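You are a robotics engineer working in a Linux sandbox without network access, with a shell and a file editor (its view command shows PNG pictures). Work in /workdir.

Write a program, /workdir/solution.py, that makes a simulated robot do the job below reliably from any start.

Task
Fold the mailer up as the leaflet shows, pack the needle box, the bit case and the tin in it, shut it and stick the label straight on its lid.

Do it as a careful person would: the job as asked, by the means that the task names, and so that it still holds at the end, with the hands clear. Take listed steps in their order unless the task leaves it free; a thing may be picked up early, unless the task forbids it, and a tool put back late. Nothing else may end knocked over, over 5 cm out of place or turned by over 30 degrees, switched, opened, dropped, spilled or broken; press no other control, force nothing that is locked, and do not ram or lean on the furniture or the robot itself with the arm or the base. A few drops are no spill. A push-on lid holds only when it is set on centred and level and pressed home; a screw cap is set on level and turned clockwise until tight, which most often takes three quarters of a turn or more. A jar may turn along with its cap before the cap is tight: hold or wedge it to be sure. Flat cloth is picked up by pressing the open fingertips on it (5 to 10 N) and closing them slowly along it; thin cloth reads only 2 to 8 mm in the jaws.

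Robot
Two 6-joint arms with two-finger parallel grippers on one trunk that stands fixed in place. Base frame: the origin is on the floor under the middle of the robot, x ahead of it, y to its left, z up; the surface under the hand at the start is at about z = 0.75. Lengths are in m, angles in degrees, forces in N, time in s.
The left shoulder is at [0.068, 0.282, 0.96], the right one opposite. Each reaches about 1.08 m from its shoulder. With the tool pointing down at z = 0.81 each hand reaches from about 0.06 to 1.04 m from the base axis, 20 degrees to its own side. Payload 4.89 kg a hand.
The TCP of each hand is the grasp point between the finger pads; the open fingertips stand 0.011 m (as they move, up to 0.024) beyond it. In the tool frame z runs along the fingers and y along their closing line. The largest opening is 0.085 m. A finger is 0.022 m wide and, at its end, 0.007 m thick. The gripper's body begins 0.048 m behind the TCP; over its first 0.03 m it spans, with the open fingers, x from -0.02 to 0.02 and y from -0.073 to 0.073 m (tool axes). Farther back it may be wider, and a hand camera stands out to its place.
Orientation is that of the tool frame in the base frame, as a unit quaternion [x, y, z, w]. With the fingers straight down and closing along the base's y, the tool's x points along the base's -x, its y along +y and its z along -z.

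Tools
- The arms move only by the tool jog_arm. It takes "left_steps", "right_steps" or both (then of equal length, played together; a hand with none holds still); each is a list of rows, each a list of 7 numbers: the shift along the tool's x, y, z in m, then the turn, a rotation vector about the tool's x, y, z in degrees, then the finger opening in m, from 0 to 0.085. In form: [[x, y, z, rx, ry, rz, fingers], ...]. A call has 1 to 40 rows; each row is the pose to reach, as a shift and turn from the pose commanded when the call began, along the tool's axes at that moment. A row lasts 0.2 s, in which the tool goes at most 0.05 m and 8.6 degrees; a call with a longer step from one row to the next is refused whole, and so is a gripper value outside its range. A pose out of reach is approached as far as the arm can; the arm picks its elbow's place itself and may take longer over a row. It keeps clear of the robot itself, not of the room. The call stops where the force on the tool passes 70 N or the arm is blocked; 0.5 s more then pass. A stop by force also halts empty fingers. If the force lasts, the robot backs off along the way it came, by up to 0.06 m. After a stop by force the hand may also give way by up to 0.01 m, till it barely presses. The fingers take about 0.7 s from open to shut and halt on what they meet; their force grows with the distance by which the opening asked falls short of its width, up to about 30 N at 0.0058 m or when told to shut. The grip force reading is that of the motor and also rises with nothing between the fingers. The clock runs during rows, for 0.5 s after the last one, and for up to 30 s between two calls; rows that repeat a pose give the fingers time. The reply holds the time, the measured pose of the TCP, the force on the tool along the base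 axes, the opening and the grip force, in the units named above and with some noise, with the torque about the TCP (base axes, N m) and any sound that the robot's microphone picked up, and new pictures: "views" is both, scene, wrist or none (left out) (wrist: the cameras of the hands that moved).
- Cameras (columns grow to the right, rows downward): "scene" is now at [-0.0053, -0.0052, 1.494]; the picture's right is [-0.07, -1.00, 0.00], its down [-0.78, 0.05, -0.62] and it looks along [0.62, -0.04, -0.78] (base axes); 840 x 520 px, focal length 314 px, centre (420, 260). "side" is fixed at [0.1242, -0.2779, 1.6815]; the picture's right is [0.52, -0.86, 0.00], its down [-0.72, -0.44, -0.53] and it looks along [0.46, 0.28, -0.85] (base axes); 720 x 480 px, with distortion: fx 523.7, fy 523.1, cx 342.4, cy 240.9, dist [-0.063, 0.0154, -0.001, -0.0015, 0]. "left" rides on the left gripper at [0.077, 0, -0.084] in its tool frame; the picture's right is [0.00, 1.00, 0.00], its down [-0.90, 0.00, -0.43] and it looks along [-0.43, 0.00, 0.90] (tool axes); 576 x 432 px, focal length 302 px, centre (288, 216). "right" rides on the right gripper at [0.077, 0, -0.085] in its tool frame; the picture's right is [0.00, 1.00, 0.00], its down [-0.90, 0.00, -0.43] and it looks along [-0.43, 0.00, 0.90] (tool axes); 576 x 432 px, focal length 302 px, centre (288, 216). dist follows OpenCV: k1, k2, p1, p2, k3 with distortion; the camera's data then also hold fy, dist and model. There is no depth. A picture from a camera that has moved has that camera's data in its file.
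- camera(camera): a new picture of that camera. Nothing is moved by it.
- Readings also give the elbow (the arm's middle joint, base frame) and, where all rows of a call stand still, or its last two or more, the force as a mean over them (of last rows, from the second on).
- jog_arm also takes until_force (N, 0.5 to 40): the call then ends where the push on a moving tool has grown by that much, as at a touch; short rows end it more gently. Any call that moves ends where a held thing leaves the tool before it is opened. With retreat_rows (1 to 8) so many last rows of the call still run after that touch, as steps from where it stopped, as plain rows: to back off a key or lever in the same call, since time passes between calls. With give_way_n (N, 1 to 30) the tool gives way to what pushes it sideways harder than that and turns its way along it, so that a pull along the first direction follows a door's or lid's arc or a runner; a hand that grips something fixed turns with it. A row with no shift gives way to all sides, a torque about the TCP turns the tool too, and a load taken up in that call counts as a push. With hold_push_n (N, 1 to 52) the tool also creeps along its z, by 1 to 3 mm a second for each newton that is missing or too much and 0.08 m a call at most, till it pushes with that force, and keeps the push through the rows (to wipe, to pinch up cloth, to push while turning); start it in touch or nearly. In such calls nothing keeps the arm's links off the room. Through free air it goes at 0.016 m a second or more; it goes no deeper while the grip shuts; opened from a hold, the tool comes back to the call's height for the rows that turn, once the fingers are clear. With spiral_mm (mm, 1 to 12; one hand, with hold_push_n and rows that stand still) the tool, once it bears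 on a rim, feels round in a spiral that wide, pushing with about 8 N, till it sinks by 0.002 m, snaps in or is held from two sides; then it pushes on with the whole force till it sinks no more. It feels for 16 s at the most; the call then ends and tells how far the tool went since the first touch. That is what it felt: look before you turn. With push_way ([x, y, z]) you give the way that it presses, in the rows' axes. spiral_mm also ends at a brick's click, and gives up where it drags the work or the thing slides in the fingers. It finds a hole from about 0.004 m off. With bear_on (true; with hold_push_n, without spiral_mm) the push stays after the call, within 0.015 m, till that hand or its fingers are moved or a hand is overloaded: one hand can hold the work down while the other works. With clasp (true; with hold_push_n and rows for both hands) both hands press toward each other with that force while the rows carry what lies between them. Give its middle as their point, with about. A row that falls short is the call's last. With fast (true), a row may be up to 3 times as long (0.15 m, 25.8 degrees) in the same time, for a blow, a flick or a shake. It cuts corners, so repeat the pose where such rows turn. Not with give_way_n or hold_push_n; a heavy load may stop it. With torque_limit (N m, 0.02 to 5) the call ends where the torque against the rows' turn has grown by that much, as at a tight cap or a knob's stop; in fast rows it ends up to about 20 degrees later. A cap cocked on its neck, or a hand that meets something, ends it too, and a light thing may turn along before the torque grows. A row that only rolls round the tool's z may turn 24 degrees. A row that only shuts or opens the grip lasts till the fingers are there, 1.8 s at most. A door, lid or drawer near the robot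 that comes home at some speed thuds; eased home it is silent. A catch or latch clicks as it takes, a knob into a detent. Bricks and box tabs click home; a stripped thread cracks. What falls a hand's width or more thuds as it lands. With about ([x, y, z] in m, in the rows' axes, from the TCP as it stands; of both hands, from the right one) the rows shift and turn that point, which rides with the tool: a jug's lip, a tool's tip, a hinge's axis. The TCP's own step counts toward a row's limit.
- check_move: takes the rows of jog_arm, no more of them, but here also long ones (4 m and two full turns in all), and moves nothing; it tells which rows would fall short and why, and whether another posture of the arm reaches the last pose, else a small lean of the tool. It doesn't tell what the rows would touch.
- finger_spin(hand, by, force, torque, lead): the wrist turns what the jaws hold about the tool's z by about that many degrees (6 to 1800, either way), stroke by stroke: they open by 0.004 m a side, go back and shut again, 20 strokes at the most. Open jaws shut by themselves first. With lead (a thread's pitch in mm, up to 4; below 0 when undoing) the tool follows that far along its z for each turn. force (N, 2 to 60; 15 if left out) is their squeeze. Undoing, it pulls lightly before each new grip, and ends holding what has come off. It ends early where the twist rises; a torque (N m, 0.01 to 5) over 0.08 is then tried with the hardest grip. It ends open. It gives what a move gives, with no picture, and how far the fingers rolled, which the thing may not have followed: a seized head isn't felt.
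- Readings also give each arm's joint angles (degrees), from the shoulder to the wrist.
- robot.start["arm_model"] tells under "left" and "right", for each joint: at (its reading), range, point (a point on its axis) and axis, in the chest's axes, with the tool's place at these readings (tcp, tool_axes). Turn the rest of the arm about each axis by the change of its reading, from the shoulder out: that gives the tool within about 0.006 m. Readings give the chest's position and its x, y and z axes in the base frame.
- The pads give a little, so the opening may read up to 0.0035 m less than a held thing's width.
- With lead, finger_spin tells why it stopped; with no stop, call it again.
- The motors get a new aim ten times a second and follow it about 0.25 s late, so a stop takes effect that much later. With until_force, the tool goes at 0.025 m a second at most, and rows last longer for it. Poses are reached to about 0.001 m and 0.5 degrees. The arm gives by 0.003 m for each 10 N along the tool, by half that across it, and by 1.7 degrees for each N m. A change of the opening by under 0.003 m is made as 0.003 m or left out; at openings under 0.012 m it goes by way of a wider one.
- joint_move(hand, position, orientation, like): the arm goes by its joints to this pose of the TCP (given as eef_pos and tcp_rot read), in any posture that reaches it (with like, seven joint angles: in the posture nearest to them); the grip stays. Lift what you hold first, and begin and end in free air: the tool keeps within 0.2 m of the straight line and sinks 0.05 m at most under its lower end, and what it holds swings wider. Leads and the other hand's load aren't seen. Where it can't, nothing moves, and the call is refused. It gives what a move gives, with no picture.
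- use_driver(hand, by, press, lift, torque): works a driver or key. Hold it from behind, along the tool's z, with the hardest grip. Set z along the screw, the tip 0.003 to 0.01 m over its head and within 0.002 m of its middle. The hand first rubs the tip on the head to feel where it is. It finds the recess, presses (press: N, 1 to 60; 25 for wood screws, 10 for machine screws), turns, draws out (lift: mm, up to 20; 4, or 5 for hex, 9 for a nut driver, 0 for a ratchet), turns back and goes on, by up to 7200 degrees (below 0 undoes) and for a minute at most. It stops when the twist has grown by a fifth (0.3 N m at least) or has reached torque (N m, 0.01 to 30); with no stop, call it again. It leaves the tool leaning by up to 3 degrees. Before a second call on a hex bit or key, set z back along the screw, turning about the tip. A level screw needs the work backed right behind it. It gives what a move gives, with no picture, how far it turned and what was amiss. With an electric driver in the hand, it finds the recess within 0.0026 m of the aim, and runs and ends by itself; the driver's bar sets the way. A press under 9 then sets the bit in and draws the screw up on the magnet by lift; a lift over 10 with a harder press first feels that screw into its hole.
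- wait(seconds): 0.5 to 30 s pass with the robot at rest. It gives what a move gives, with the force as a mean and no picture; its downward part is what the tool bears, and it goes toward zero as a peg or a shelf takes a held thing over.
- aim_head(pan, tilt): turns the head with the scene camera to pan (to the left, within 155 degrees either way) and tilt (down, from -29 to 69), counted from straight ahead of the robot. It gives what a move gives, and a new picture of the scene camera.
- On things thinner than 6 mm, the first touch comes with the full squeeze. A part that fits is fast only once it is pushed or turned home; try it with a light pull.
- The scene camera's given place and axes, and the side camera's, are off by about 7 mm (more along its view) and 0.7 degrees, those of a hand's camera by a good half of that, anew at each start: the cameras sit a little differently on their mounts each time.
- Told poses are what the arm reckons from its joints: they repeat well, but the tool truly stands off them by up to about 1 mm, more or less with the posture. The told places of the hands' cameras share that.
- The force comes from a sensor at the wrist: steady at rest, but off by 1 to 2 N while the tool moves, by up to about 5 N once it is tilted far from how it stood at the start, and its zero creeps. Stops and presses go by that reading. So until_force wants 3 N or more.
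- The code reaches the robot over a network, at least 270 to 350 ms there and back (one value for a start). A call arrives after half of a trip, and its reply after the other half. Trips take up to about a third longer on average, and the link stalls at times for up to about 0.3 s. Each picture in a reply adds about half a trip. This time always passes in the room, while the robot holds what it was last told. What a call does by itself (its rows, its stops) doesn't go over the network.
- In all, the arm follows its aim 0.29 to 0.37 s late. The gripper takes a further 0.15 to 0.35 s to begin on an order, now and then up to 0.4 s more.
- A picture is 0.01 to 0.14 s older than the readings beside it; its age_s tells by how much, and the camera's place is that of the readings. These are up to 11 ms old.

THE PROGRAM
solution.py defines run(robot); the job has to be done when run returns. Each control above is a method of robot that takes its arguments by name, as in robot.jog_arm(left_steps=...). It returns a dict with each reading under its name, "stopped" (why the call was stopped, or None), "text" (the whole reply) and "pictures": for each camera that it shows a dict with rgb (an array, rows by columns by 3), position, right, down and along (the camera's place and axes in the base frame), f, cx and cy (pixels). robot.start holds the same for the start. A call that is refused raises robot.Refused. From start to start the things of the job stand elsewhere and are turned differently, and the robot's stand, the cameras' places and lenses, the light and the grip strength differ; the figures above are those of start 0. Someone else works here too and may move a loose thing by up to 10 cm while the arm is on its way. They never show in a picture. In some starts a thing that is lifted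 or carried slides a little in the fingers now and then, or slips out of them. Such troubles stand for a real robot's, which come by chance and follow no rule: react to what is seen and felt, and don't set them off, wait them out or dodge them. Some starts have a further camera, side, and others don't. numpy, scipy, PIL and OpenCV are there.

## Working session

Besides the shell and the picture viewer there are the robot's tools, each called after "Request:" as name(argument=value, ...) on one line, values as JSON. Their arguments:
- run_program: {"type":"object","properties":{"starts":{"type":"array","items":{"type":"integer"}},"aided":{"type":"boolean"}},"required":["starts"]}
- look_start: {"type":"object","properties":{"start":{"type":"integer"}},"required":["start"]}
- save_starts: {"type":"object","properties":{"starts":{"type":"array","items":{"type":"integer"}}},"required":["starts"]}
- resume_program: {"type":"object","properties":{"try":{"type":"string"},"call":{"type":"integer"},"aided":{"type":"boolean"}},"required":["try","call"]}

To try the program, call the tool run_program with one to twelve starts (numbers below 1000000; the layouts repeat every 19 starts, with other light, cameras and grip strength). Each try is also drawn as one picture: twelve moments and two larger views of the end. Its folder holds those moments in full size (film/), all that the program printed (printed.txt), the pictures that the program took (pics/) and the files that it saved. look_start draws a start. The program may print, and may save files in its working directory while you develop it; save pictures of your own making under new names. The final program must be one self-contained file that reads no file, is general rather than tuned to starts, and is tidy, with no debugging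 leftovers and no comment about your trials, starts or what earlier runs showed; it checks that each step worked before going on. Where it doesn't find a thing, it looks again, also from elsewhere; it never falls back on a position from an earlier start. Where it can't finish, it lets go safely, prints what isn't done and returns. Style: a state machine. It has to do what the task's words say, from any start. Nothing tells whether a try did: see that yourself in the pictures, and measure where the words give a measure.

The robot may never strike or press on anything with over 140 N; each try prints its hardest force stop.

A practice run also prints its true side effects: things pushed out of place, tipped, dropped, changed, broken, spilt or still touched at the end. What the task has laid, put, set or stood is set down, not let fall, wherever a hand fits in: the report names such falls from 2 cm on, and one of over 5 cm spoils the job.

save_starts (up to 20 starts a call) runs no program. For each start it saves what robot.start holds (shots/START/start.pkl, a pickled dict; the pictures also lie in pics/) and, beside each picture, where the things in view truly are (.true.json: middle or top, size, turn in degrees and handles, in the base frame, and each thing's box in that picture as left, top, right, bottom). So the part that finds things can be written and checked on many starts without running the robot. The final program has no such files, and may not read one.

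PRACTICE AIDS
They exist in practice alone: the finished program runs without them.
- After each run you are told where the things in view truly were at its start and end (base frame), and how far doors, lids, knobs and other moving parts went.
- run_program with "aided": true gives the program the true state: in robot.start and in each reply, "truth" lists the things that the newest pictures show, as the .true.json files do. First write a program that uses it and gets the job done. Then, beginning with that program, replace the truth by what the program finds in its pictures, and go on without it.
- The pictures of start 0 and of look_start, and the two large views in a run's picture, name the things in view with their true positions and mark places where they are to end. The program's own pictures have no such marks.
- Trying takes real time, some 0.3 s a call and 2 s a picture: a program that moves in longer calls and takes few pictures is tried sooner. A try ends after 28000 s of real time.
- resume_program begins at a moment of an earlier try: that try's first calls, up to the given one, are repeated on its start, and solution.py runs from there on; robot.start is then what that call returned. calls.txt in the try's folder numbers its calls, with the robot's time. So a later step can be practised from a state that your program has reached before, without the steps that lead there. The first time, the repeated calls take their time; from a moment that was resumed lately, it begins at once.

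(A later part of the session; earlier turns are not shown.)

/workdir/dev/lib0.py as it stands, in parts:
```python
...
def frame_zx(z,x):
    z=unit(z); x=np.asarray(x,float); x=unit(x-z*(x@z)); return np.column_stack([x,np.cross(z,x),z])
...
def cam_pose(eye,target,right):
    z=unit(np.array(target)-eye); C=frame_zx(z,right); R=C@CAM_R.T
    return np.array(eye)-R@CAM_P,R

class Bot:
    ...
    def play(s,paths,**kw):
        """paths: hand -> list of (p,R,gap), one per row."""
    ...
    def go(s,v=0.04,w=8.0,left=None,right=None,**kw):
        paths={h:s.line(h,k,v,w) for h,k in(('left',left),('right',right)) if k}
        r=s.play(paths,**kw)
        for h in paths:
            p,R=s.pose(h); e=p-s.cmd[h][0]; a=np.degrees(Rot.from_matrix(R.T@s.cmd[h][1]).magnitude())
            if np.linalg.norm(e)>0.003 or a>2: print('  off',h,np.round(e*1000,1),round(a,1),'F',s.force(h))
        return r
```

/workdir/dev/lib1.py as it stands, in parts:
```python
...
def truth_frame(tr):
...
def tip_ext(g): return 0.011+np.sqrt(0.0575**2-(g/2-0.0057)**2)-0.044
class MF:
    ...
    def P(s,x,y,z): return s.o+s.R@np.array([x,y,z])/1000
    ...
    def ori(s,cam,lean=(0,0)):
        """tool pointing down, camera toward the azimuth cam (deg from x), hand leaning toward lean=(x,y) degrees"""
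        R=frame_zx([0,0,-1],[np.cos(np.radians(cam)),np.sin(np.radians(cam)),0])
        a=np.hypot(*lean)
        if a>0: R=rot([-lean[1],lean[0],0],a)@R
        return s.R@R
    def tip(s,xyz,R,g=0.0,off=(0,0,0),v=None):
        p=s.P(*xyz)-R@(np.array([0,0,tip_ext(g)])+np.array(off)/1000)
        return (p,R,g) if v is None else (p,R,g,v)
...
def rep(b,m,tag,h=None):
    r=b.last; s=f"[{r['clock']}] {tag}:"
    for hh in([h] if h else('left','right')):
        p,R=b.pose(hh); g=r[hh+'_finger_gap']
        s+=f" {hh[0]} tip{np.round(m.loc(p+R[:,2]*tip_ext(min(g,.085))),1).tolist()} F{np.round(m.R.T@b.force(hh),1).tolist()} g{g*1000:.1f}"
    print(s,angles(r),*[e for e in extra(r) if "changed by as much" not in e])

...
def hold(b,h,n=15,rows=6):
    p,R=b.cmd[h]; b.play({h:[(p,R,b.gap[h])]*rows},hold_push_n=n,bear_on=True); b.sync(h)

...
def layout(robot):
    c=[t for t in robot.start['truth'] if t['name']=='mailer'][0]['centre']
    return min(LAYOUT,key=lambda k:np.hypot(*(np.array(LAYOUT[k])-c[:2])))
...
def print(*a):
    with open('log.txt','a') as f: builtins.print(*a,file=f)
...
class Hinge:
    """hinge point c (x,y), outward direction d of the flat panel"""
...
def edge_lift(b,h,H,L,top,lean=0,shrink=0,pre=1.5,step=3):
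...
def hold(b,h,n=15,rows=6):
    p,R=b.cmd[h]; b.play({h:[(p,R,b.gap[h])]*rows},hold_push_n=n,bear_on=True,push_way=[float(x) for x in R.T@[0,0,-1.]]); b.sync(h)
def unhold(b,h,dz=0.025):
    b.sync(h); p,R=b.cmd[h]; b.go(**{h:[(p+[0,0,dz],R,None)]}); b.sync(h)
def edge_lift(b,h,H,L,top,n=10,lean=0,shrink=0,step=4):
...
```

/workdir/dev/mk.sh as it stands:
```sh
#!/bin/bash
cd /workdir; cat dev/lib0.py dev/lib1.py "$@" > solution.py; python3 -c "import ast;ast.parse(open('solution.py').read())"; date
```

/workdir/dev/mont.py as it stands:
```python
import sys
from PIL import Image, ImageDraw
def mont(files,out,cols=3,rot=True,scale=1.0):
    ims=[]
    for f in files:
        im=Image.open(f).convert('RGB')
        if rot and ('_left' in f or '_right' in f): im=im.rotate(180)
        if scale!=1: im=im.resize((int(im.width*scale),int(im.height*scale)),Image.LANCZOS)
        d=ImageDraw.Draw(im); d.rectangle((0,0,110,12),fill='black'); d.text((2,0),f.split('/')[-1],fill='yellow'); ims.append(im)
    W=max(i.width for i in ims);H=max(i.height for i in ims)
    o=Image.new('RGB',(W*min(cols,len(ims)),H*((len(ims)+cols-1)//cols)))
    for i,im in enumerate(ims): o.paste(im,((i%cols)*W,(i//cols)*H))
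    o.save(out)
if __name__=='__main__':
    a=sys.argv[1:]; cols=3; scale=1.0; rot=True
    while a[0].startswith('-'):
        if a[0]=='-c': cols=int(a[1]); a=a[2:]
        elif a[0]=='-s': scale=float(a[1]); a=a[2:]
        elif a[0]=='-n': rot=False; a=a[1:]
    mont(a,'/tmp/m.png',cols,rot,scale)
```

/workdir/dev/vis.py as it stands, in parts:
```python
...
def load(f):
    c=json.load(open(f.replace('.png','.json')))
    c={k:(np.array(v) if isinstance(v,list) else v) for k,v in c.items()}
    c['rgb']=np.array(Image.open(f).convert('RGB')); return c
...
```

View /tmp/m.png

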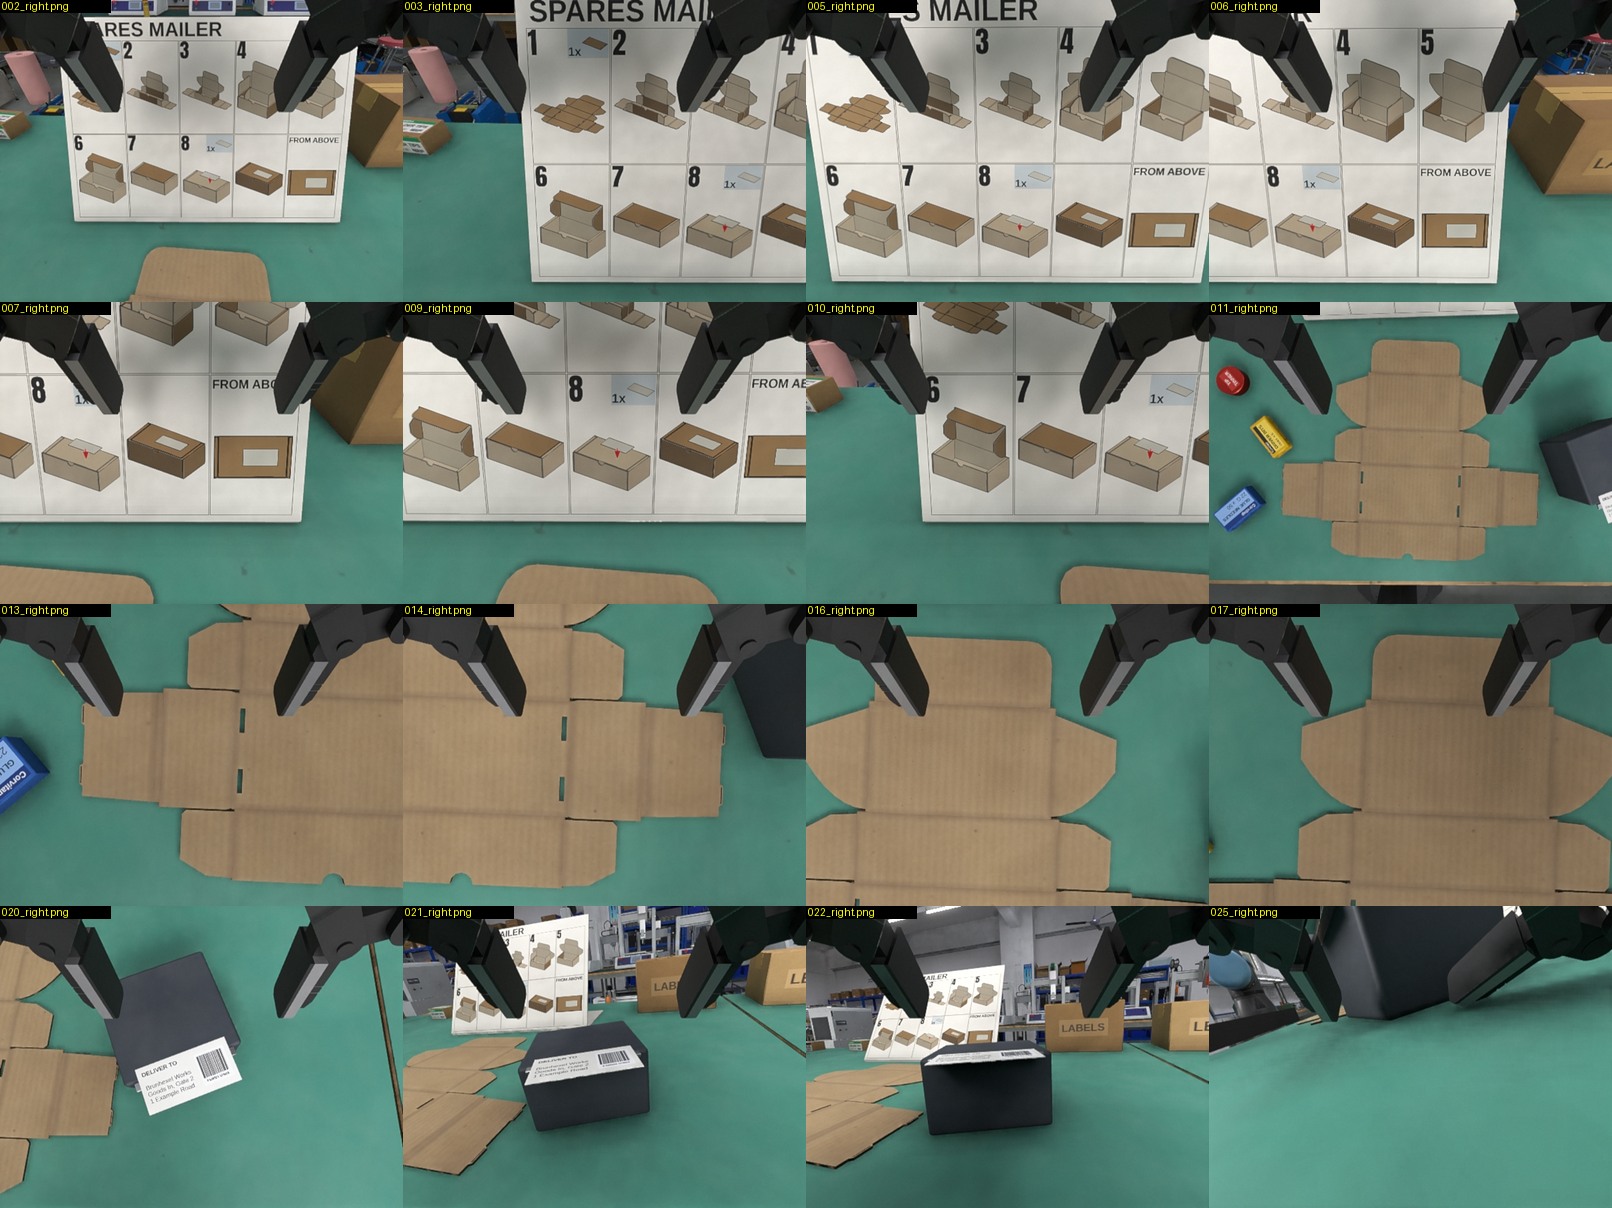

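```bash
cd /workdir; python3 -c "
import pickle,numpy as np
s=pickle.load(open('shots/0/start.pkl','rb'))
print([k for k in s])
for h in ('left','right'):
    a=s['arm_model'][h]
    for k,v in a.items():
        if isinstance(v,list) and isinstance(v[0],dict):
            for j in v: print(h,j)
        else: print(h,k,v)
print(s['chest position'],s['chest axes'])
for i in range(19):
    s=pickle.load(open(f'shots/{i}/start.pkl','rb'))
    print(i,s['chest position'],s['chest axes'][0],s['left_joint angles'],s['right_joint angles'],list(s['pictures']))
" | cut -c1-220
```

```text
['stopped', 'text', 'clock', 'left_eef_pos', 'left_tcp_rot', 'left_contact_force', 'left_ft_torque', 'left_finger_gap', 'left_gripper_force', 'left_joint angles', 'left_elbow', 'right_eef_pos', 'right_tcp_rot', 'right_co
left at [-3.47, 9.18, 0.0, 96.01, 105.23, 89.93, -3.5]
left range [[-170.0, 170.0], [-95.0, 112.0], [0.0, 0.0], [2.0, 164.0], [-66.0, 273.0], [-170.0, 170.0], [-175.0, 175.0]]
left point [[0.06, 0.42, 0.0], [0.0684, 0.2823, 0.0], [0.0684, 0.2823, 0.0], [0.1281, 0.4171, 0.4196], [0.5057, 0.44, 0.3168], [0.5134, 0.3132, 0.3168], [0.6133, 0.3192, 0.2169]]
left axis [[0.0, 0.0, -1.0], [-0.0605, 0.9982, 0.0], [0.0, 0.0, 0.0], [-0.0605, 0.9982, 0.0], [0.0605, -0.9982, 0.0], [0.9982, 0.0605, 0.0007], [-0.0008, 0.0012, 1.0]]
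left slides [False, False, False, False, False, False, False]
left tcp [0.6134, 0.319, 0.0749]
left tool_axes [[-1.0, 0.0006, -0.0008], [0.0006, 1.0, -0.0012], [0.0008, -0.0012, -1.0]]
right at [-4.63, 13.84, 0.0, 83.19, 96.99, 90.01, -4.61]
right range [[-170.0, 170.0], [-95.0, 112.0], [0.0, 0.0], [2.0, 164.0], [-66.0, 273.0], [-170.0, 170.0], [-175.0, 175.0]]
right point [[0.06, -0.42, 0.0], [0.0711, -0.2825, 0.0], [0.0711, -0.2825, 0.0], [0.1619, -0.4212, 0.4127], [0.5497, -0.4526, 0.3647], [0.56, -0.3261, 0.3647], [0.6596, -0.3341, 0.2646]]
right axis [[0.0, 0.0, 1.0], [0.0807, 0.9967, 0.0], [0.0, 0.0, 0.0], [0.0807, 0.9967, 0.0], [-0.0807, -0.9967, 0.0], [-0.9967, 0.0807, 0.0007], [-0.0007, -0.0002, -1.0]]
right slides [False, False, False, False, False, False, False]
right tcp [0.6595, -0.3342, 0.1225]
right tool_axes [[-1.0, 0.0003, 0.0007], [0.0003, 1.0, -0.0002], [-0.0007, -0.0002, -1.0]]
[-0.0002, -0.0001, 0.9599] [[1.0, -0.0004, 0.0], [0.0004, 1.0, 0.0], [0.0, 0.0, 1.0]]
0 [-0.0002, -0.0001, 0.9599] [1.0, -0.0004, 0.0] [-3.5, 9.2, 0.0, 96.0, 105.2, 89.9, -3.5] [-4.6, 13.8, 0.0, 83.2, 97.0, 90.0, -4.6] ['scene', 'right', 'left', 'side']
1 [0.0, 0.0001, 0.96] [1.0, -0.0004, 0.0] [-24.6, 9.3, 0.0, 100.6, 109.9, 90.0, -24.7] [30.0, 22.7, 0.0, 72.7, 95.3, 89.8, 30.0] ['scene', 'right', 'left', 'side']
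2 [0.0001, -0.0, 0.9603] [1.0, -0.0004, 0.0] [-9.4, 14.8, 0.0, 93.9, 108.7, 90.0, -9.4] [20.6, 12.2, 0.0, 86.9, 99.1, 90.0, 20.6] ['scene', 'right', 'left', 'side']
3 [-0.0001, -0.0001, 0.96] [1.0, -0.0004, 0.0] [-22.6, -11.3, 0.0, 116.7, 105.4, 89.9, -22.6] [26.0, 18.9, 0.0, 83.0, 102.0, 90.0, 26.1] ['scene', 'right', 'left', 'side']
4 [0.0, 0.0002, 0.9598] [1.0, -0.0004, 0.0] [4.9, 12.1, 0.0, 94.7, 106.7, 90.0, 4.9] [5.6, 11.3, 0.0, 87.2, 98.5, 90.0, 5.6] ['scene', 'right', 'left', 'side']
5 [0.0, 0.0, 0.9601] [1.0, -0.0004, 0.0] [-11.9, 10.0, 0.0, 89.8, 99.7, 90.0, -12.0] [9.6, 12.3, 0.0, 92.2, 104.5, 90.0, 9.7] ['scene', 'right', 'left', 'side']
6 [0.0001, -0.0, 0.96] [1.0, -0.0004, 0.0] [-13.2, -9.3, 0.0, 107.2, 97.9, 90.0, -13.2] [20.0, 13.1, 0.0, 93.6, 106.7, 90.0, 20.0] ['scene', 'right', 'left', 'side']
7 [-0.0, -0.0, 0.9602] [1.0, -0.0004, 0.0] [-2.4, 0.2, 0.0, 111.0, 111.2, 90.0, -2.5] [9.5, 18.0, 0.0, 81.7, 99.7, 90.0, 9.6] ['scene', 'right', 'left', 'side']
8 [-0.0, 0.0, 0.96] [1.0, -0.0004, 0.0] [-2.9, 3.3, 0.0, 107.7, 111.0, 90.0, -2.9] [0.7, 2.6, 0.0, 107.8, 110.4, 90.0, 0.7] ['scene', 'right', 'left', 'side']
9 [-0.0001, -0.0001, 0.9599] [1.0, -0.0004, 0.0] [-6.4, 16.4, 0.0, 80.5, 97.0, 89.9, -6.4] [8.4, 19.9, 0.0, 85.7, 105.6, 90.0, 8.4] ['scene', 'right', 'left', 'side']
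10 [0.0, -0.0, 0.96] [1.0, -0.0004, 0.0] [5.4, -3.5, 0.0, 103.8, 100.2, 90.0, 5.3] [8.6, 24.7, 0.0, 80.5, 105.2, 90.0, 8.7] ['scene', 'right', 'left', 'side']
11 [-0.0, -0.0001, 0.9601] [1.0, -0.0004, 0.0] [3.4, 16.6, 0.0, 87.7, 104.3, 90.0, 3.4] [12.0, 3.6, 0.0, 99.1, 102.6, 90.0, 12.1] ['scene', 'right', 'left', 'side']
12 [-0.0001, 0.0001, 0.96] [1.0, -0.0004, 0.0] [-11.6, 0.5, 0.0, 108.2, 108.7, 90.0, -11.6] [24.0, 16.9, 0.0, 86.5, 103.4, 90.0, 24.0] ['scene', 'right', 'left', 'side']
13 [0.0001, -0.0, 0.9599] [1.0, 0.0, 0.0] [17.5, 11.5, 0.0, 99.2, 110.8, 90.0, 17.5] [-13.9, 2.2, 0.0, 98.9, 101.1, 90.1, -14.0] ['scene', 'right', 'left', 'side']
14 [-0.0001, 0.0, 0.9599] [1.0, -0.0004, 0.0] [-1.5, 11.0, 0.0, 85.8, 96.8, 90.0, -1.5] [1.8, 14.1, 0.0, 85.5, 99.5, 90.0, 1.8] ['scene', 'right', 'left', 'side']
15 [-0.0, -0.0001, 0.9601] [1.0, -0.0004, 0.0] [-1.3, 1.7, 0.0, 98.2, 99.8, 90.0, -1.4] [3.4, 11.5, 0.0, 88.2, 99.6, 90.0, 3.5] ['scene', 'right', 'left', 'side']
16 [-0.0001, 0.0, 0.9601] [1.0, -0.0004, 0.0] [-7.6, 19.8, 0.0, 79.7, 99.5, 90.0, -7.7] [8.6, 0.0, 0.0, 101.9, 102.0, 89.9, 8.6] ['scene', 'right', 'left', 'side']
17 [0.0, -0.0001, 0.9599] [1.0, -0.0004, 0.0] [-14.7, -15.9, 0.0, 110.6, 94.7, 89.9, -15.0] [26.0, 18.7, 0.0, 82.3, 101.0, 90.0, 26.0] ['scene', 'right', 'left', 'side']
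18 [0.0, -0.0002, 0.9598] [1.0, 0.0, 0.0] [-10.5, -5.0, 0.0, 109.9, 104.9, 90.0, -10.5] [11.3, 2.6, 0.0, 98.8, 101.4, 90.0, 11.3] ['scene', 'right', 'left', 'side']
```

```bash
cd /workdir; ls runs/009_start4/film; python3 dev/mont.py -n -c 2 runs/009_start4/film/$(ls runs/009_start4/film | sed -n 4p) runs/009_start4/film/$(ls runs/009_start4/film | sed -n 11p); python3 -c "
from PIL import Image; print(Image.open('/tmp/m.png').size)"
```

```text
00_0s.png
01_7s.png
02_12s.png
03_21s.png
04_26s.png
05_33s.png
06_33s.png
07_49s.png
08_55s.png
09_62s.png
10_69s.png
11_70s.png
(1280, 400)
```

View /tmp/m.png

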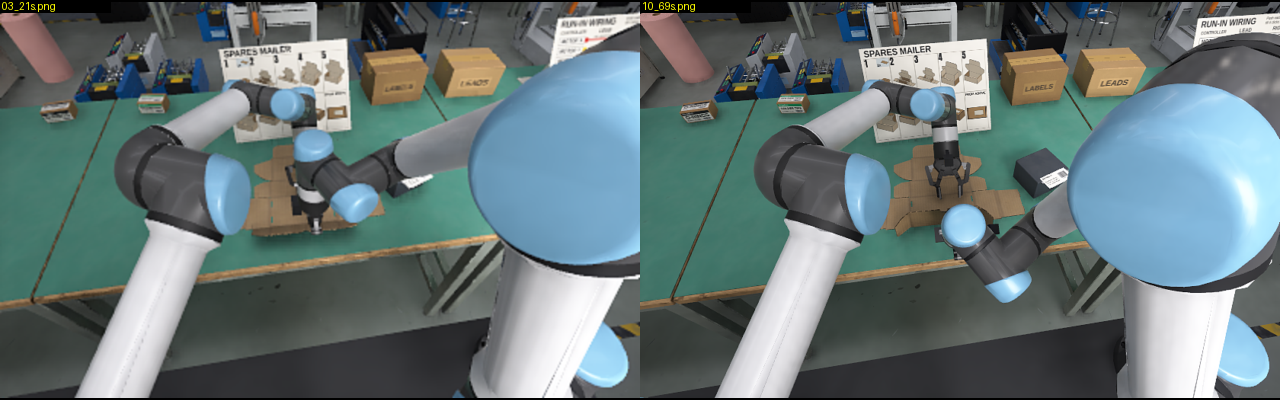

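```bash
cd /workdir; cat > dev/kin.py <<'EOF'
import numpy as np
SIDE={'right':1,'left':-1}
LIM=np.array([[-170,170],[-95,112],[2,164],[-66,273],[-170,170],[-175,175]])
def ik(h,p,R,flip=False):
    """joint angles (6) and link points, or None"""
    s=SIDE[h]; z=R[:,2]; W=p-0.242*z; B=np.array([0.06,-0.42*s,0.96]); d=W-B
    rho=np.hypot(d[0],d[1])
    if rho<0.13: return None
    az=np.arctan2(d[1],d[0])-s*np.arcsin(0.127/rho)
    e=np.array([np.cos(az),np.sin(az),0]); n=np.array([-np.sin(az),np.cos(az),0])
    a=np.cross(z,n); sn=np.linalg.norm(a); a=a/max(sn,1e-9)
    if flip: a=-a
    q6=np.degrees(np.arctan2(sn,s*z@n))*(-1 if flip else 1)
    V=W-0.1*a-s*0.127*n; u=(V-B)@e; v=V[2]-B[2]; D=np.hypot(u,v)
    c=(D*D-0.425**2-0.392**2)/(2*0.425*0.392)
    q4=np.arccos(np.clip(c,-1,1)); q2=np.arctan2(u,v)-np.arctan2(0.392*np.sin(q4),0.425+0.392*np.cos(q4))
    q5=np.degrees(q2+q4-np.arctan2(a@e,a[2]))+90; q5=(q5+76.5)%360-76.5
    x=R[:,0]; q7=s*np.degrees(np.arctan2(np.cross(-a,x)@z,-a@x))
    q=np.array([s*np.degrees(az),np.degrees(q2),np.degrees(q4),q5,q6,q7])
    E=B+0.425*(np.sin(q2)*e+[0,0,np.cos(q2)])
    return dict(q=q,D=D,B=B,E=E,V=V,W=W,n=s*n,a=a,z=z)
if __name__=='__main__':
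    import pickle
    from scipy.spatial.transform import Rotation as Rot
    for i in (0,3,13):
        st=pickle.load(open(f'shots/{i}/start.pkl','rb'))
        for h in SIDE:
            k=ik(h,np.array(st[h+'_eef_pos']),Rot.from_quat(st[h+'_tcp_rot']).as_matrix())
            print(h,k['q'].round(1),st[h+'_joint angles'],(k['E']+0.0*k['n']).round(3),st[h+'_elbow'])
EOF
python3 dev/kin.py; grep -h "left joints\|stops so far" -r runs/009_start4/*.txt | head -3; head -c 900 runs/009_start4/calls.txt
```

```text
right [-4. 14. 83. 97. 90. -4.] [-4.6, 13.8, 0.0, 83.2, 97.0, 90.0, -4.6] [ 0.163 -0.427  1.372] [0.1618, -0.4211, 1.3732]
left [ -2.7   9.4  95.7 105.1  89.9  -2.8] [-3.5, 9.2, 0.0, 96.0, 105.2, 89.9, -3.5] [0.13  0.423 1.379] [0.1278, 0.417, 1.3801]
right [ 26.6  19.1  82.8 101.9  89.9  26.8] [26.0, 18.9, 0.0, 83.0, 102.0, 90.0, 26.1] [ 0.184 -0.358  1.362] [0.181, -0.3531, 1.3621]
left [-21.5 -10.9 116.4 105.5  89.9 -21.6] [-22.6, -11.3, 0.0, 116.7, 105.4, 89.9, -22.6] [-0.015  0.391  1.377] [-0.0141, 0.382, 1.377]
right [-13.1   2.4  98.7 101.2  90.1 -13.1] [-13.9, 2.2, 0.0, 98.9, 101.1, 90.1, -14.0] [ 0.078 -0.424  1.385] [0.078, -0.417, 1.3849]
left [ 18.2  11.7  99.  110.8  90.   18.2] [17.5, 11.5, 0.0, 99.2, 110.8, 90.0, 17.5] [0.142 0.393 1.376] [0.139, 0.3879, 1.376]
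1 3.3 s jog_arm
2 7.0 s jog_arm
3 9.2 s jog_arm
4 12.4 s jog_arm
5 14.6 s jog_arm
6 16.6 s jog_arm
7 20.6 s jog_arm
8 21.8 s jog_arm
9 23.8 s jog_arm
10 25.9 s jog_arm
11 28.1 s jog_arm
12 29.9 s jog_arm
13 32.9 s jog_arm
14 35.9 s jog_arm
15 48.7 s wait
16 51.7 s jog_arm
17 55.1 s jog_arm
18 58.3 s jog_arm
19 61.7 s jog_arm
20 63.3 s jog_arm
21 64.9 s jog_arm
22 66.2 s jog_arm
23 69.4 s jog_arm
```

```bash
cd /workdir; sed -i 's/0\.127/0.134/g; s/rho<0.13/rho<0.135/' dev/kin.py; python3 dev/kin.py | head -2
cat > dev/e3.py <<'EOF'
def tq(b,m,h): return np.round(m.R.T@np.array(b.last[h+'_ft_torque']),2).tolist()
def pinch_pose(m,x,e,T,g,gcmd=None,cam=1):
    """hand in the y-z plane at elevation e; T = (y,z) of the lower pad's tip edge"""
    t=np.radians(e); ax=np.array([0,-np.cos(t),np.sin(t)]); n=np.array([0,np.sin(t),np.cos(t)])
    R=m.R@frame_zx(-ax,[cam,0,0]); c=np.array([x,T[0],T[1]])+n*g/2
    return (m.P(*c)-R[:,2]*tip_ext(g/1000),R,g/1000 if gcmd is None else gcmd)
def lowerpt(a,r):
    t=np.radians(a); return np.array([-54-r*np.cos(t)-1.5*np.sin(t),1.5+r*np.sin(t)-1.5*np.cos(t)])
def run(robot):
    b=Bot(robot); k=layout(robot); h='right'
    m=MF(*truth_frame(robot.start['truth']))
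    if k==5:
        R=m.ori(0); b.go(left=[m.tip((-60,0,150),R,0)])
        for eye,tg in(((-60,-260,260),(-40,0,260)),((230,-60,270),(-40,0,260)),((130,-170,130),(-40,0,260))):
            p,Rc=cam_pose(m.P(*eye),m.P(*tg),np.cross(m.P(*tg)-m.P(*eye),[0,0,-1.]))
            b.go(right=[(p,Rc,.085)],views='wrist'); rep(b,m,'view')
        return
    def holder(x,y,R,g=0,n=45):
        b.go(left=[m.tip((x,y,120),R,g),m.tip((x,y,15),R,g),m.tip((x,y,9),R,g)]); hold(b,'left',n); rep(b,m,'hold','left')
    b.go(right=[m.tip((100,-150,200),m.ori(0))])
    X=35; H=Hinge(m,(X,-54),(0,-1),0); L=68.5
    holder(X,32,m.ori(-90,(0,40)),0.05)
    edge_lift(b,h,H,L,46)
    e=42; ax=np.array([-np.cos(np.radians(e)),np.sin(np.radians(e))]); g=20
    T=lowerpt(14,L)-13*ax; T[1]=7
    b.go(right=[pinch_pose(m,X,e,T+[-25,25],g),pinch_pose(m,X,e,T+[-18,0],g)]); rep(b,m,'before',h)
    b.go(right=[pinch_pose(m,X,e,T,g)],v=0.008); rep(b,m,'under',h)
    b.play({h:[pinch_pose(m,X,e,lowerpt(a,L)-15*ax,g) for a in np.linspace(18,e,6)]}); rep(b,m,'scooped',h)
    b.go(right=[pinch_pose(m,X,e,lowerpt(e,L-30),g)],v=0.005); rep(b,m,'deep',h)
    b.play({h:[pinch_pose(m,X,e,lowerpt(e,L-30),gg,gc) for gg,gc in((14,.014),(8,0),(3,0),(3,0),(3,0),(3,0))]}); rep(b,m,'shut',h); print(tq(b,m,h))
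    unhold(b,'left'); b.go(left=[m.tip((-250,32,250),m.ori(-90),0.05)],views='scene'); rep(b,m,'free',h); print(tq(b,m,h))
    def turn(a0,a1):
        n=int(abs(a1-a0)/6)+1
        b.play({h:[pinch_pose(m,X,a,lowerpt(a,L-30),3,0) for a in list(np.linspace(a0,a1,n+1)[1:])+[a1]*2]},views='scene'); rep(b,m,f'at {a1}',h); print(tq(b,m,h))
    a=e
    for a1 in(70,100,125,140,146): turn(a,a1); a=a1
    for w in {15:[5,15],16:[10,20,30],4:[30]*5}[k]:
        b.last=robot.wait(seconds=w); rep(b,m,f'waited {w}',h); print(tq(b,m,h))
    for a1 in(120,100,85): turn(a,a1); a=a1
    b.play({h:[pinch_pose(m,X,a,lowerpt(a,L-30),3,0.04)]*4},views='scene'); rep(b,m,'open',h)
    b.last=robot.wait(seconds=20); rep(b,m,'later',h)
    b.play({h:[pinch_pose(m,X,a,lowerpt(a,L-30),3,0)]*6}); rep(b,m,'shut',h)
    turn(a,45)
EOF
dev/mk.sh dev/e3.py
```

```text
right [-4.7 13.8 83.3 97.1 90.  -4.7] [-4.6, 13.8, 0.0, 83.2, 97.0, 90.0, -4.6] [ 0.161 -0.428  1.373] [0.1618, -0.4211, 1.3732]
left [ -3.5   9.2  95.9 105.2  89.9  -3.6] [-3.5, 9.2, 0.0, 96.0, 105.2, 89.9, -3.5] [0.128 0.424 1.379] [0.1278, 0.417, 1.3801]
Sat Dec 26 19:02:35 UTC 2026
```

Request:
run_program(starts=[4,15,16,5], aided=true)

```text
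start 4: the program ran to its end; ended at 240 s after 32 calls; force stops 0; side effects: sk box front is still touched; picture: runs/010_start4/film.png
truly, at the start (base frame, m): mailer middle [0.556, -0.055, 0.752], turned -92.0 degrees; needle box middle [0.53, 0.261, 0.759], turned 130.0 degrees; mailer inside top [0.56, -0.055, 0.753], turned -92.0 degrees; bit case middle [0.663, 0.202, 0.758], turned 38.0 degrees; tin middle [0.766, 0.273, 0.758], turned 42.0 degrees; label middle [0.564, -0.394, 0.826], turned -69.0 degrees; mailer left inner wall middle [0.564, 0.151, 0.752], turned to -0.0 degrees (shut 90.0, open 0.0); mailer left wall top middle [0.562, 0.115, 0.752], turned to -0.0 degrees (shut 90.0, open 0.0); mailer left outer wall middle [0.561, 0.077, 0.752], turned to 0.0 degrees (shut 90.0, open 0.0); label feeder middle [0.621, -0.372, 0.787], turned -69.0 degrees; mailer left back ear middle [0.647, 0.06, 0.752], turned to -0.0 degrees (shut 90.0, open 0.0); mailer right back ear middle [0.638, -0.177, 0.752], turned to -0.0 degrees (shut 90.0, open 0.0); mailer right wall top middle [0.549, -0.225, 0.752], turned to -0.0 degrees (shut 90.0, open 0.0); mailer right inner wall middle [0.548, -0.261, 0.752], turned to -0.0 degrees (shut 90.0, open 0.0); mailer right outer wall middle [0.551, -0.187, 0.752], turned to 0.0 degrees (shut 90.0, open 0.0); mailer left front ear middle [0.474, 0.067, 0.752], turned to 0.0 degrees (shut 90.0, open 0.0)
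truly, at the end (base frame, m): mailer middle [0.557, -0.055, 0.754], turned -92.0 degrees; needle box middle [0.53, 0.261, 0.759], turned 130.0 degrees; mailer inside top [0.561, -0.056, 0.755], turned -92.0 degrees; bit case middle [0.663, 0.202, 0.758], turned 38.0 degrees; tin middle [0.766, 0.273, 0.758], turned 42.0 degrees; label middle [0.564, -0.394, 0.826], turned -69.0 degrees; mailer front wall middle [0.479, -0.052, 0.775], turned to 47.0 degrees (shut 90.0, open 0.0); mailer right front ear middle [0.474, -0.171, 0.773], turned to -5.2 degrees (shut 90.0, open 0.0); mailer right outer wall middle [0.552, -0.188, 0.754], turned to 0.1 degrees (shut 90.0, open 0.0); mailer left front ear middle [0.483, 0.066, 0.773], turned to -5.3 degrees (shut 90.0, open 0.0); mailer right wall top middle [0.55, -0.225, 0.754], turned to -0.0 degrees (shut 90.0, open 0.0); mailer back wall middle [0.645, -0.059, 0.757], turned to -0.3 degrees (shut 90.0, open 0.0); mailer left outer wall middle [0.562, 0.077, 0.754], turned to 0.1 degrees (shut 90.0, open 0.0); mailer right inner wall middle [0.549, -0.262, 0.754], turned to -0.0 degrees (shut 90.0, open 0.0); mailer right back ear middle [0.639, -0.178, 0.757], turned to 0.1 degrees (shut 90.0, open 0.0); mailer left wall top middle [0.564, 0.114, 0.754], turned to 0.0 degrees (shut 90.0, open 0.0)
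truly, parts that move: mailer left inner wall turns from 90 (shut) to 0 (open) degrees: -0 at the start, -0 to -0 on the way, -0 at the end; mailer left wall top turns from 90 (shut) to 0 (open) degrees: -0 at the start, -0 to -0 on the way, 0 at the end; mailer left outer wall turns from 90 (shut) to 0 (open) degrees: 0 at the start, 0 to 0.1 on the way, 0.1 at the end; mailer left back ear turns from 90 (shut) to 0 (open) degrees: -0 at the start, -0 to 0.1 on the way, 0.1 at the end; mailer right back ear turns from 90 (shut) to 0 (open) degrees: -0 at the start, -0 to 0.1 on the way, 0.1 at the end; mailer right wall top turns from 90 (shut) to 0 (open) degrees: -0 at the start, -0 to -0 on the way, -0 at the end; mailer right inner wall turns from 90 (shut) to 0 (open) degrees: -0 at the start, -0 to -0 on the way, -0 at the end; mailer right outer wall turns from 90 (shut) to 0 (open) degrees: 0 at the start, 0 to 0.2 on the way, 0.1 at the end

start 15: the program ran to its end; ended at 105 s after 29 calls; force stops 0; side effects: none; picture: runs/010_start15/film.png
truly, at the start (base frame, m): mailer middle [0.632, -0.062, 0.752], turned -87.0 degrees; needle box middle [0.61, 0.32, 0.759], turned -118.0 degrees; mailer inside top [0.636, -0.061, 0.753], turned -87.0 degrees; bit case middle [0.772, 0.245, 0.758], turned 95.0 degrees; tin middle [0.741, 0.143, 0.758], turned 146.0 degrees; label middle [0.805, -0.351, 0.826], turned -92.0 degrees; mailer right inner wall middle [0.645, -0.268, 0.752], turned to -0.0 degrees (shut 90.0, open 0.0); mailer right wall top middle [0.643, -0.231, 0.752], turned to -0.0 degrees (shut 90.0, open 0.0); mailer right outer wall middle [0.641, -0.194, 0.752], turned to 0.0 degrees (shut 90.0, open 0.0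); mailer right front ear middle [0.553, -0.185, 0.752], turned to 0.0 degrees (shut 90.0, open 0.0); mailer right back ear middle [0.726, -0.175, 0.752], turned to -0.0 degrees (shut 90.0, open 0.0); mailer left inner wall middle [0.62, 0.145, 0.752], turned to -0.0 degrees (shut 90.0, open 0.0); mailer front wall middle [0.545, -0.067, 0.752], turned to -0.0 degrees (shut 90.0, open 0.0); mailer left wall top middle [0.622, 0.108, 0.752], turned to -0.0 degrees (shut 90.0, open 0.0); mailer right lid wing middle [0.813, -0.163, 0.751], turned to 0.0 degrees (shut 90.0, open 0.0); mailer back wall middle [0.72, -0.056, 0.752], turned to 0.0 degrees (shut 90.0, open 0.0)
truly, at the end (base frame, m): mailer middle [0.639, -0.061, 0.752], turned -86.0 degrees; needle box middle [0.61, 0.32, 0.759], turned -118.0 degrees; mailer inside top [0.643, -0.061, 0.753], turned -86.0 degrees; bit case middle [0.772, 0.245, 0.758], turned 95.0 degrees; tin middle [0.741, 0.143, 0.758], turned 146.0 degrees; label middle [0.805, -0.351, 0.826], turned -92.0 degrees; mailer front wall middle [0.551, -0.067, 0.752], turned to -0.0 degrees (shut 90.0, open 0.0); mailer right front ear middle [0.561, -0.185, 0.752], turned to 0.0 degrees (shut 90.0, open 0.0); mailer right outer wall middle [0.648, -0.193, 0.752], turned to 0.0 degrees (shut 90.0, open 0.0); mailer left front ear middle [0.545, 0.052, 0.752], turned to 0.0 degrees (shut 90.0, open 0.0); mailer right wall top middle [0.65, -0.23, 0.752], turned to -0.0 degrees (shut 90.0, open 0.0); mailer back wall middle [0.727, -0.055, 0.752], turned to 0.0 degrees (shut 90.0, open 0.0); mailer left outer wall middle [0.63, 0.071, 0.752], turned to 0.0 degrees (shut 90.0, open 0.0); mailer right inner wall middle [0.653, -0.267,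 0.752], turned to -0.0 degrees (shut 90.0, open 0.0); mailer right back ear middle [0.733, -0.174, 0.752], turned to 0.0 degrees (shut 90.0, open 0.0); mailer left wall top middle [0.627, 0.108, 0.752], turned to -0.0 degrees (shut 90.0, open 0.0)
truly, parts that move: mailer right inner wall turns from 90 (shut) to 0 (open) degrees: -0 at the start, -0 to -0 on the way, -0 at the end; mailer right wall top turns from 90 (shut) to 0 (open) degrees: -0 at the start, -0 to -0 on the way, -0 at the end; mailer right outer wall turns from 90 (shut) to 0 (open) degrees: 0 at the start, 0 to 0 on the way, 0 at the end; mailer right front ear turns from 90 (shut) to 0 (open) degrees: 0 at the start, 0 to 0 on the way, 0 at the end; mailer right back ear turns from 90 (shut) to 0 (open) degrees: -0 at the start, -0 to -0 on the way, 0 at the end; mailer left inner wall turns from 90 (shut) to 0 (open) degrees: -0 at the start, -0 to -0 on the way, -0 at the end; mailer front wall turns from 90 (shut) to 0 (open) degrees: -0 at the start, -0 to -0 on the way, -0 at the end; mailer left wall top turns from 90 (shut) to 0 (open) degrees: -0 at the start, -0 to -0 on the way, -0 at the end

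start 16: the program ran to its end; ended at 150 s after 30 calls; force stops 0; side effects: sk box front is still touched; picture: runs/010_start16/film.png
truly, at the start (base frame, m): mailer middle [0.54, -0.085, 0.752], turned -95.0 degrees; needle box middle [0.489, 0.248, 0.759], turned -67.0 degrees; mailer inside top [0.544, -0.085, 0.753], turned -95.0 degrees; bit case middle [0.656, 0.175, 0.758], turned 102.0 degrees; tin middle [0.678, 0.311, 0.758], turned 72.0 degrees; label middle [0.654, -0.323, 0.826], turned -89.0 degrees; mailer right outer wall middle [0.528, -0.217, 0.752], turned to 0.0 degrees (shut 90.0, open 0.0); mailer right wall top middle [0.525, -0.254, 0.752], turned to -0.0 degrees (shut 90.0, open 0.0); mailer right inner wall middle [0.522, -0.291, 0.752], turned to -0.0 degrees (shut 90.0, open 0.0); mailer right front ear middle [0.443, -0.196, 0.752], turned to 0.0 degrees (shut 90.0, open 0.0); mailer right back ear middle [0.616, -0.211, 0.752], turned to -0.0 degrees (shut 90.0, open 0.0); mailer front wall middle [0.453, -0.077, 0.752], turned to -0.0 degrees (shut 90.0, open 0.0); mailer back wall middle [0.628, -0.093, 0.752], turned to 0.0 degrees (shut 90.0, open 0.0); label feeder middle [0.715, -0.322, 0.787], turned -89.0 degrees; mailer right lid wing middle [0.704, -0.212, 0.751], turned to 0.0 degrees (shut 90.0, open 0.0); mailer lid middle [0.714, -0.1, 0.751], turned to 0.0 degrees (shut 90.0, open 0.0)
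truly, at the end (base frame, m): mailer middle [0.541, -0.085, 0.753], turned -95.0 degrees; needle box middle [0.489, 0.248, 0.759], turned -67.0 degrees; mailer inside top [0.545, -0.085, 0.755], turned -95.0 degrees; bit case middle [0.656, 0.175, 0.758], turned 102.0 degrees; tin middle [0.678, 0.311, 0.758], turned 72.0 degrees; label middle [0.654, -0.323, 0.826], turned -89.0 degrees; mailer front wall middle [0.463, -0.079, 0.775], turned to 46.8 degrees (shut 90.0, open 0.0); mailer right front ear middle [0.453, -0.197, 0.773], turned to -5.1 degrees (shut 90.0, open 0.0); mailer right outer wall middle [0.53, -0.217, 0.754], turned to 0.2 degrees (shut 90.0, open 0.0); mailer left front ear middle [0.472, 0.04, 0.773], turned to -5.2 degrees (shut 90.0, open 0.0); mailer right wall top middle [0.527, -0.254, 0.754], turned to -0.0 degrees (shut 90.0, open 0.0); mailer back wall middle [0.629, -0.092, 0.756], turned to -0.3 degrees (shut 90.0, open 0.0); mailer left outer wall middle [0.551, 0.047, 0.753], turned to 0.0 degrees (shut 90.0, open 0.0); mailer right inner wall middle [0.524, -0.291, 0.754], turned to -0.0 degrees (shut 90.0, open 0.0); mailer right back ear middle [0.617, -0.211, 0.756], turned to 0.1 degrees (shut 90.0, open 0.0); mailer left wall top middle [0.555, 0.084, 0.754], turned to 0.0 degrees (shut 90.0, open 0.0)
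truly, parts that move: mailer right outer wall turns from 90 (shut) to 0 (open) degrees: 0 at the start, 0 to 0.2 on the way, 0.2 at the end; mailer right wall top turns from 90 (shut) to 0 (open) degrees: -0 at the start, -0 to -0 on the way, -0 at the end; mailer right inner wall turns from 90 (shut) to 0 (open) degrees: -0 at the start, -0 to -0 on the way, -0 at the end; mailer right front ear turns from 90 (shut) to 0 (open) degrees: 0 at the start, -18.6 to 0 on the way, -5.1 at the end; mailer right back ear turns from 90 (shut) to 0 (open) degrees: -0 at the start, -0 to 0.1 on the way, 0.1 at the end; mailer front wall turns from 90 (shut) to 0 (open) degrees: -0 at the start, -0 to 144.6 on the way, 46.8 at the end; mailer back wall turns from 90 (shut) to 0 (open) degrees: 0 at the start, -0.3 to 0.4 on the way, -0.3 at the end; mailer right lid wing turns from 90 (shut) to 0 (open) degrees: 0 at the start, 0 to 0 on the way, 0 at the end

start 5: the program ran to its end; ended at 12 s after 4 calls; force stops 0; side effects: none; picture: runs/010_start5/film.png
truly, at the start (base frame, m): mailer middle [0.612, 0.031, 0.752], turned -99.0 degrees; needle box middle [0.771, 0.245, 0.759], turned -131.0 degrees; mailer inside top [0.616, 0.03, 0.753], turned -99.0 degrees; bit case middle [0.559, 0.278, 0.758], turned -16.0 degrees; tin middle [0.497, 0.196, 0.758], turned 141.0 degrees; label middle [0.511, -0.314, 0.826], turned -120.0 degrees; mailer right inner wall middle [0.58, -0.173, 0.752], turned to -0.0 degrees (shut 90.0, open 0.0); mailer right wall top middle [0.586, -0.137, 0.752], turned to -0.0 degrees (shut 90.0, open 0.0); label feeder middle [0.564, -0.344, 0.787], turned -120.0 degrees; mailer right outer wall middle [0.592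, -0.1, 0.752], turned to 0.0 degrees (shut 90.0, open 0.0); mailer right back ear middle [0.679, -0.1, 0.752], turned to -0.0 degrees (shut 90.0, open 0.0); mailer right front ear middle [0.508, -0.073, 0.752], turned to 0.0 degrees (shut 90.0, open 0.0); mailer right lid wing middle [0.767, -0.107, 0.751], turned to 0.0 degrees (shut 90.0, open 0.0); mailer left inner wall middle [0.643, 0.235, 0.752], turned to -0.0 degrees (shut 90.0, open 0.0); mailer back wall middle [0.699, 0.017, 0.752], turned to 0.0 degrees (shut 90.0, open 0.0); mailer front wall middle [0.525, 0.044, 0.752], turned to -0.0 degrees (shut 90.0, open 0.0)
truly, at the end (base frame, m): mailer middle [0.612, 0.031, 0.752], turned -99.0 degrees; needle box middle [0.771, 0.245, 0.759], turned -131.0 degrees; mailer inside top [0.616, 0.03, 0.753], turned -99.0 degrees; bit case middle [0.559, 0.278, 0.758], turned -16.0 degrees; tin middle [0.497, 0.196, 0.758], turned 141.0 degrees; label middle [0.511, -0.314, 0.826], turned -120.0 degrees; mailer left outer wall middle [0.632, 0.162, 0.752], turned to 0.0 degrees (shut 90.0, open 0.0); mailer left front ear middle [0.544, 0.162, 0.752], turned to 0.0 degrees (shut 90.0, open 0.0); mailer left back ear middle [0.716, 0.135, 0.752], turned to -0.0 degrees (shut 90.0, open 0.0); mailer front wall middle [0.525, 0.044, 0.752], turned to -0.0 degrees (shut 90.0, open 0.0); mailer back wall middle [0.699, 0.017, 0.752], turned to 0.0 degrees (shut 90.0, open 0.0); mailer left wall top middle [0.638, 0.199, 0.752], turned to -0.0 degrees (shut 90.0, open 0.0); mailer right front ear middle [0.508, -0.073, 0.752], turned to 0.0 degrees (shut 90.0, open 0.0); mailer left inner wall middle [0.643, 0.235, 0.752], turned to -0.0 degrees (shut 90.0, open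 0.0); mailer right outer wall middle [0.592, -0.1, 0.752], turned to 0.0 degrees (shut 90.0, open 0.0); mailer right wall top middle [0.586, -0.137, 0.752], turned to -0.0 degrees (shut 90.0, open 0.0)
truly, parts that move: mailer right inner wall turns from 90 (shut) to 0 (open) degrees: -0 at the start, -0 to -0 on the way, -0 at the end; mailer right wall top turns from 90 (shut) to 0 (open) degrees: -0 at the start, -0 to -0 on the way, -0 at the end; mailer right outer wall turns from 90 (shut) to 0 (open) degrees: 0 at the start, 0 to 0 on the way, 0 at the end; mailer right back ear turns from 90 (shut) to 0 (open) degrees: -0 at the start, -0 to -0 on the way, -0 at the end; mailer right front ear turns from 90 (shut) to 0 (open) degrees: 0 at the start, 0 to 0 on the way, 0 at the end; mailer right lid wing turns from 90 (shut) to 0 (open) degrees: 0 at the start, 0 to 0 on the way, 0 at the end; mailer left inner wall turns from 90 (shut) to 0 (open) degrees: -0 at the start, -0 to -0 on the way, -0 at the end; mailer back wall turns from 90 (shut) to 0 (open) degrees: 0 at the start, 0 to 0 on the way, 0 at the end
```

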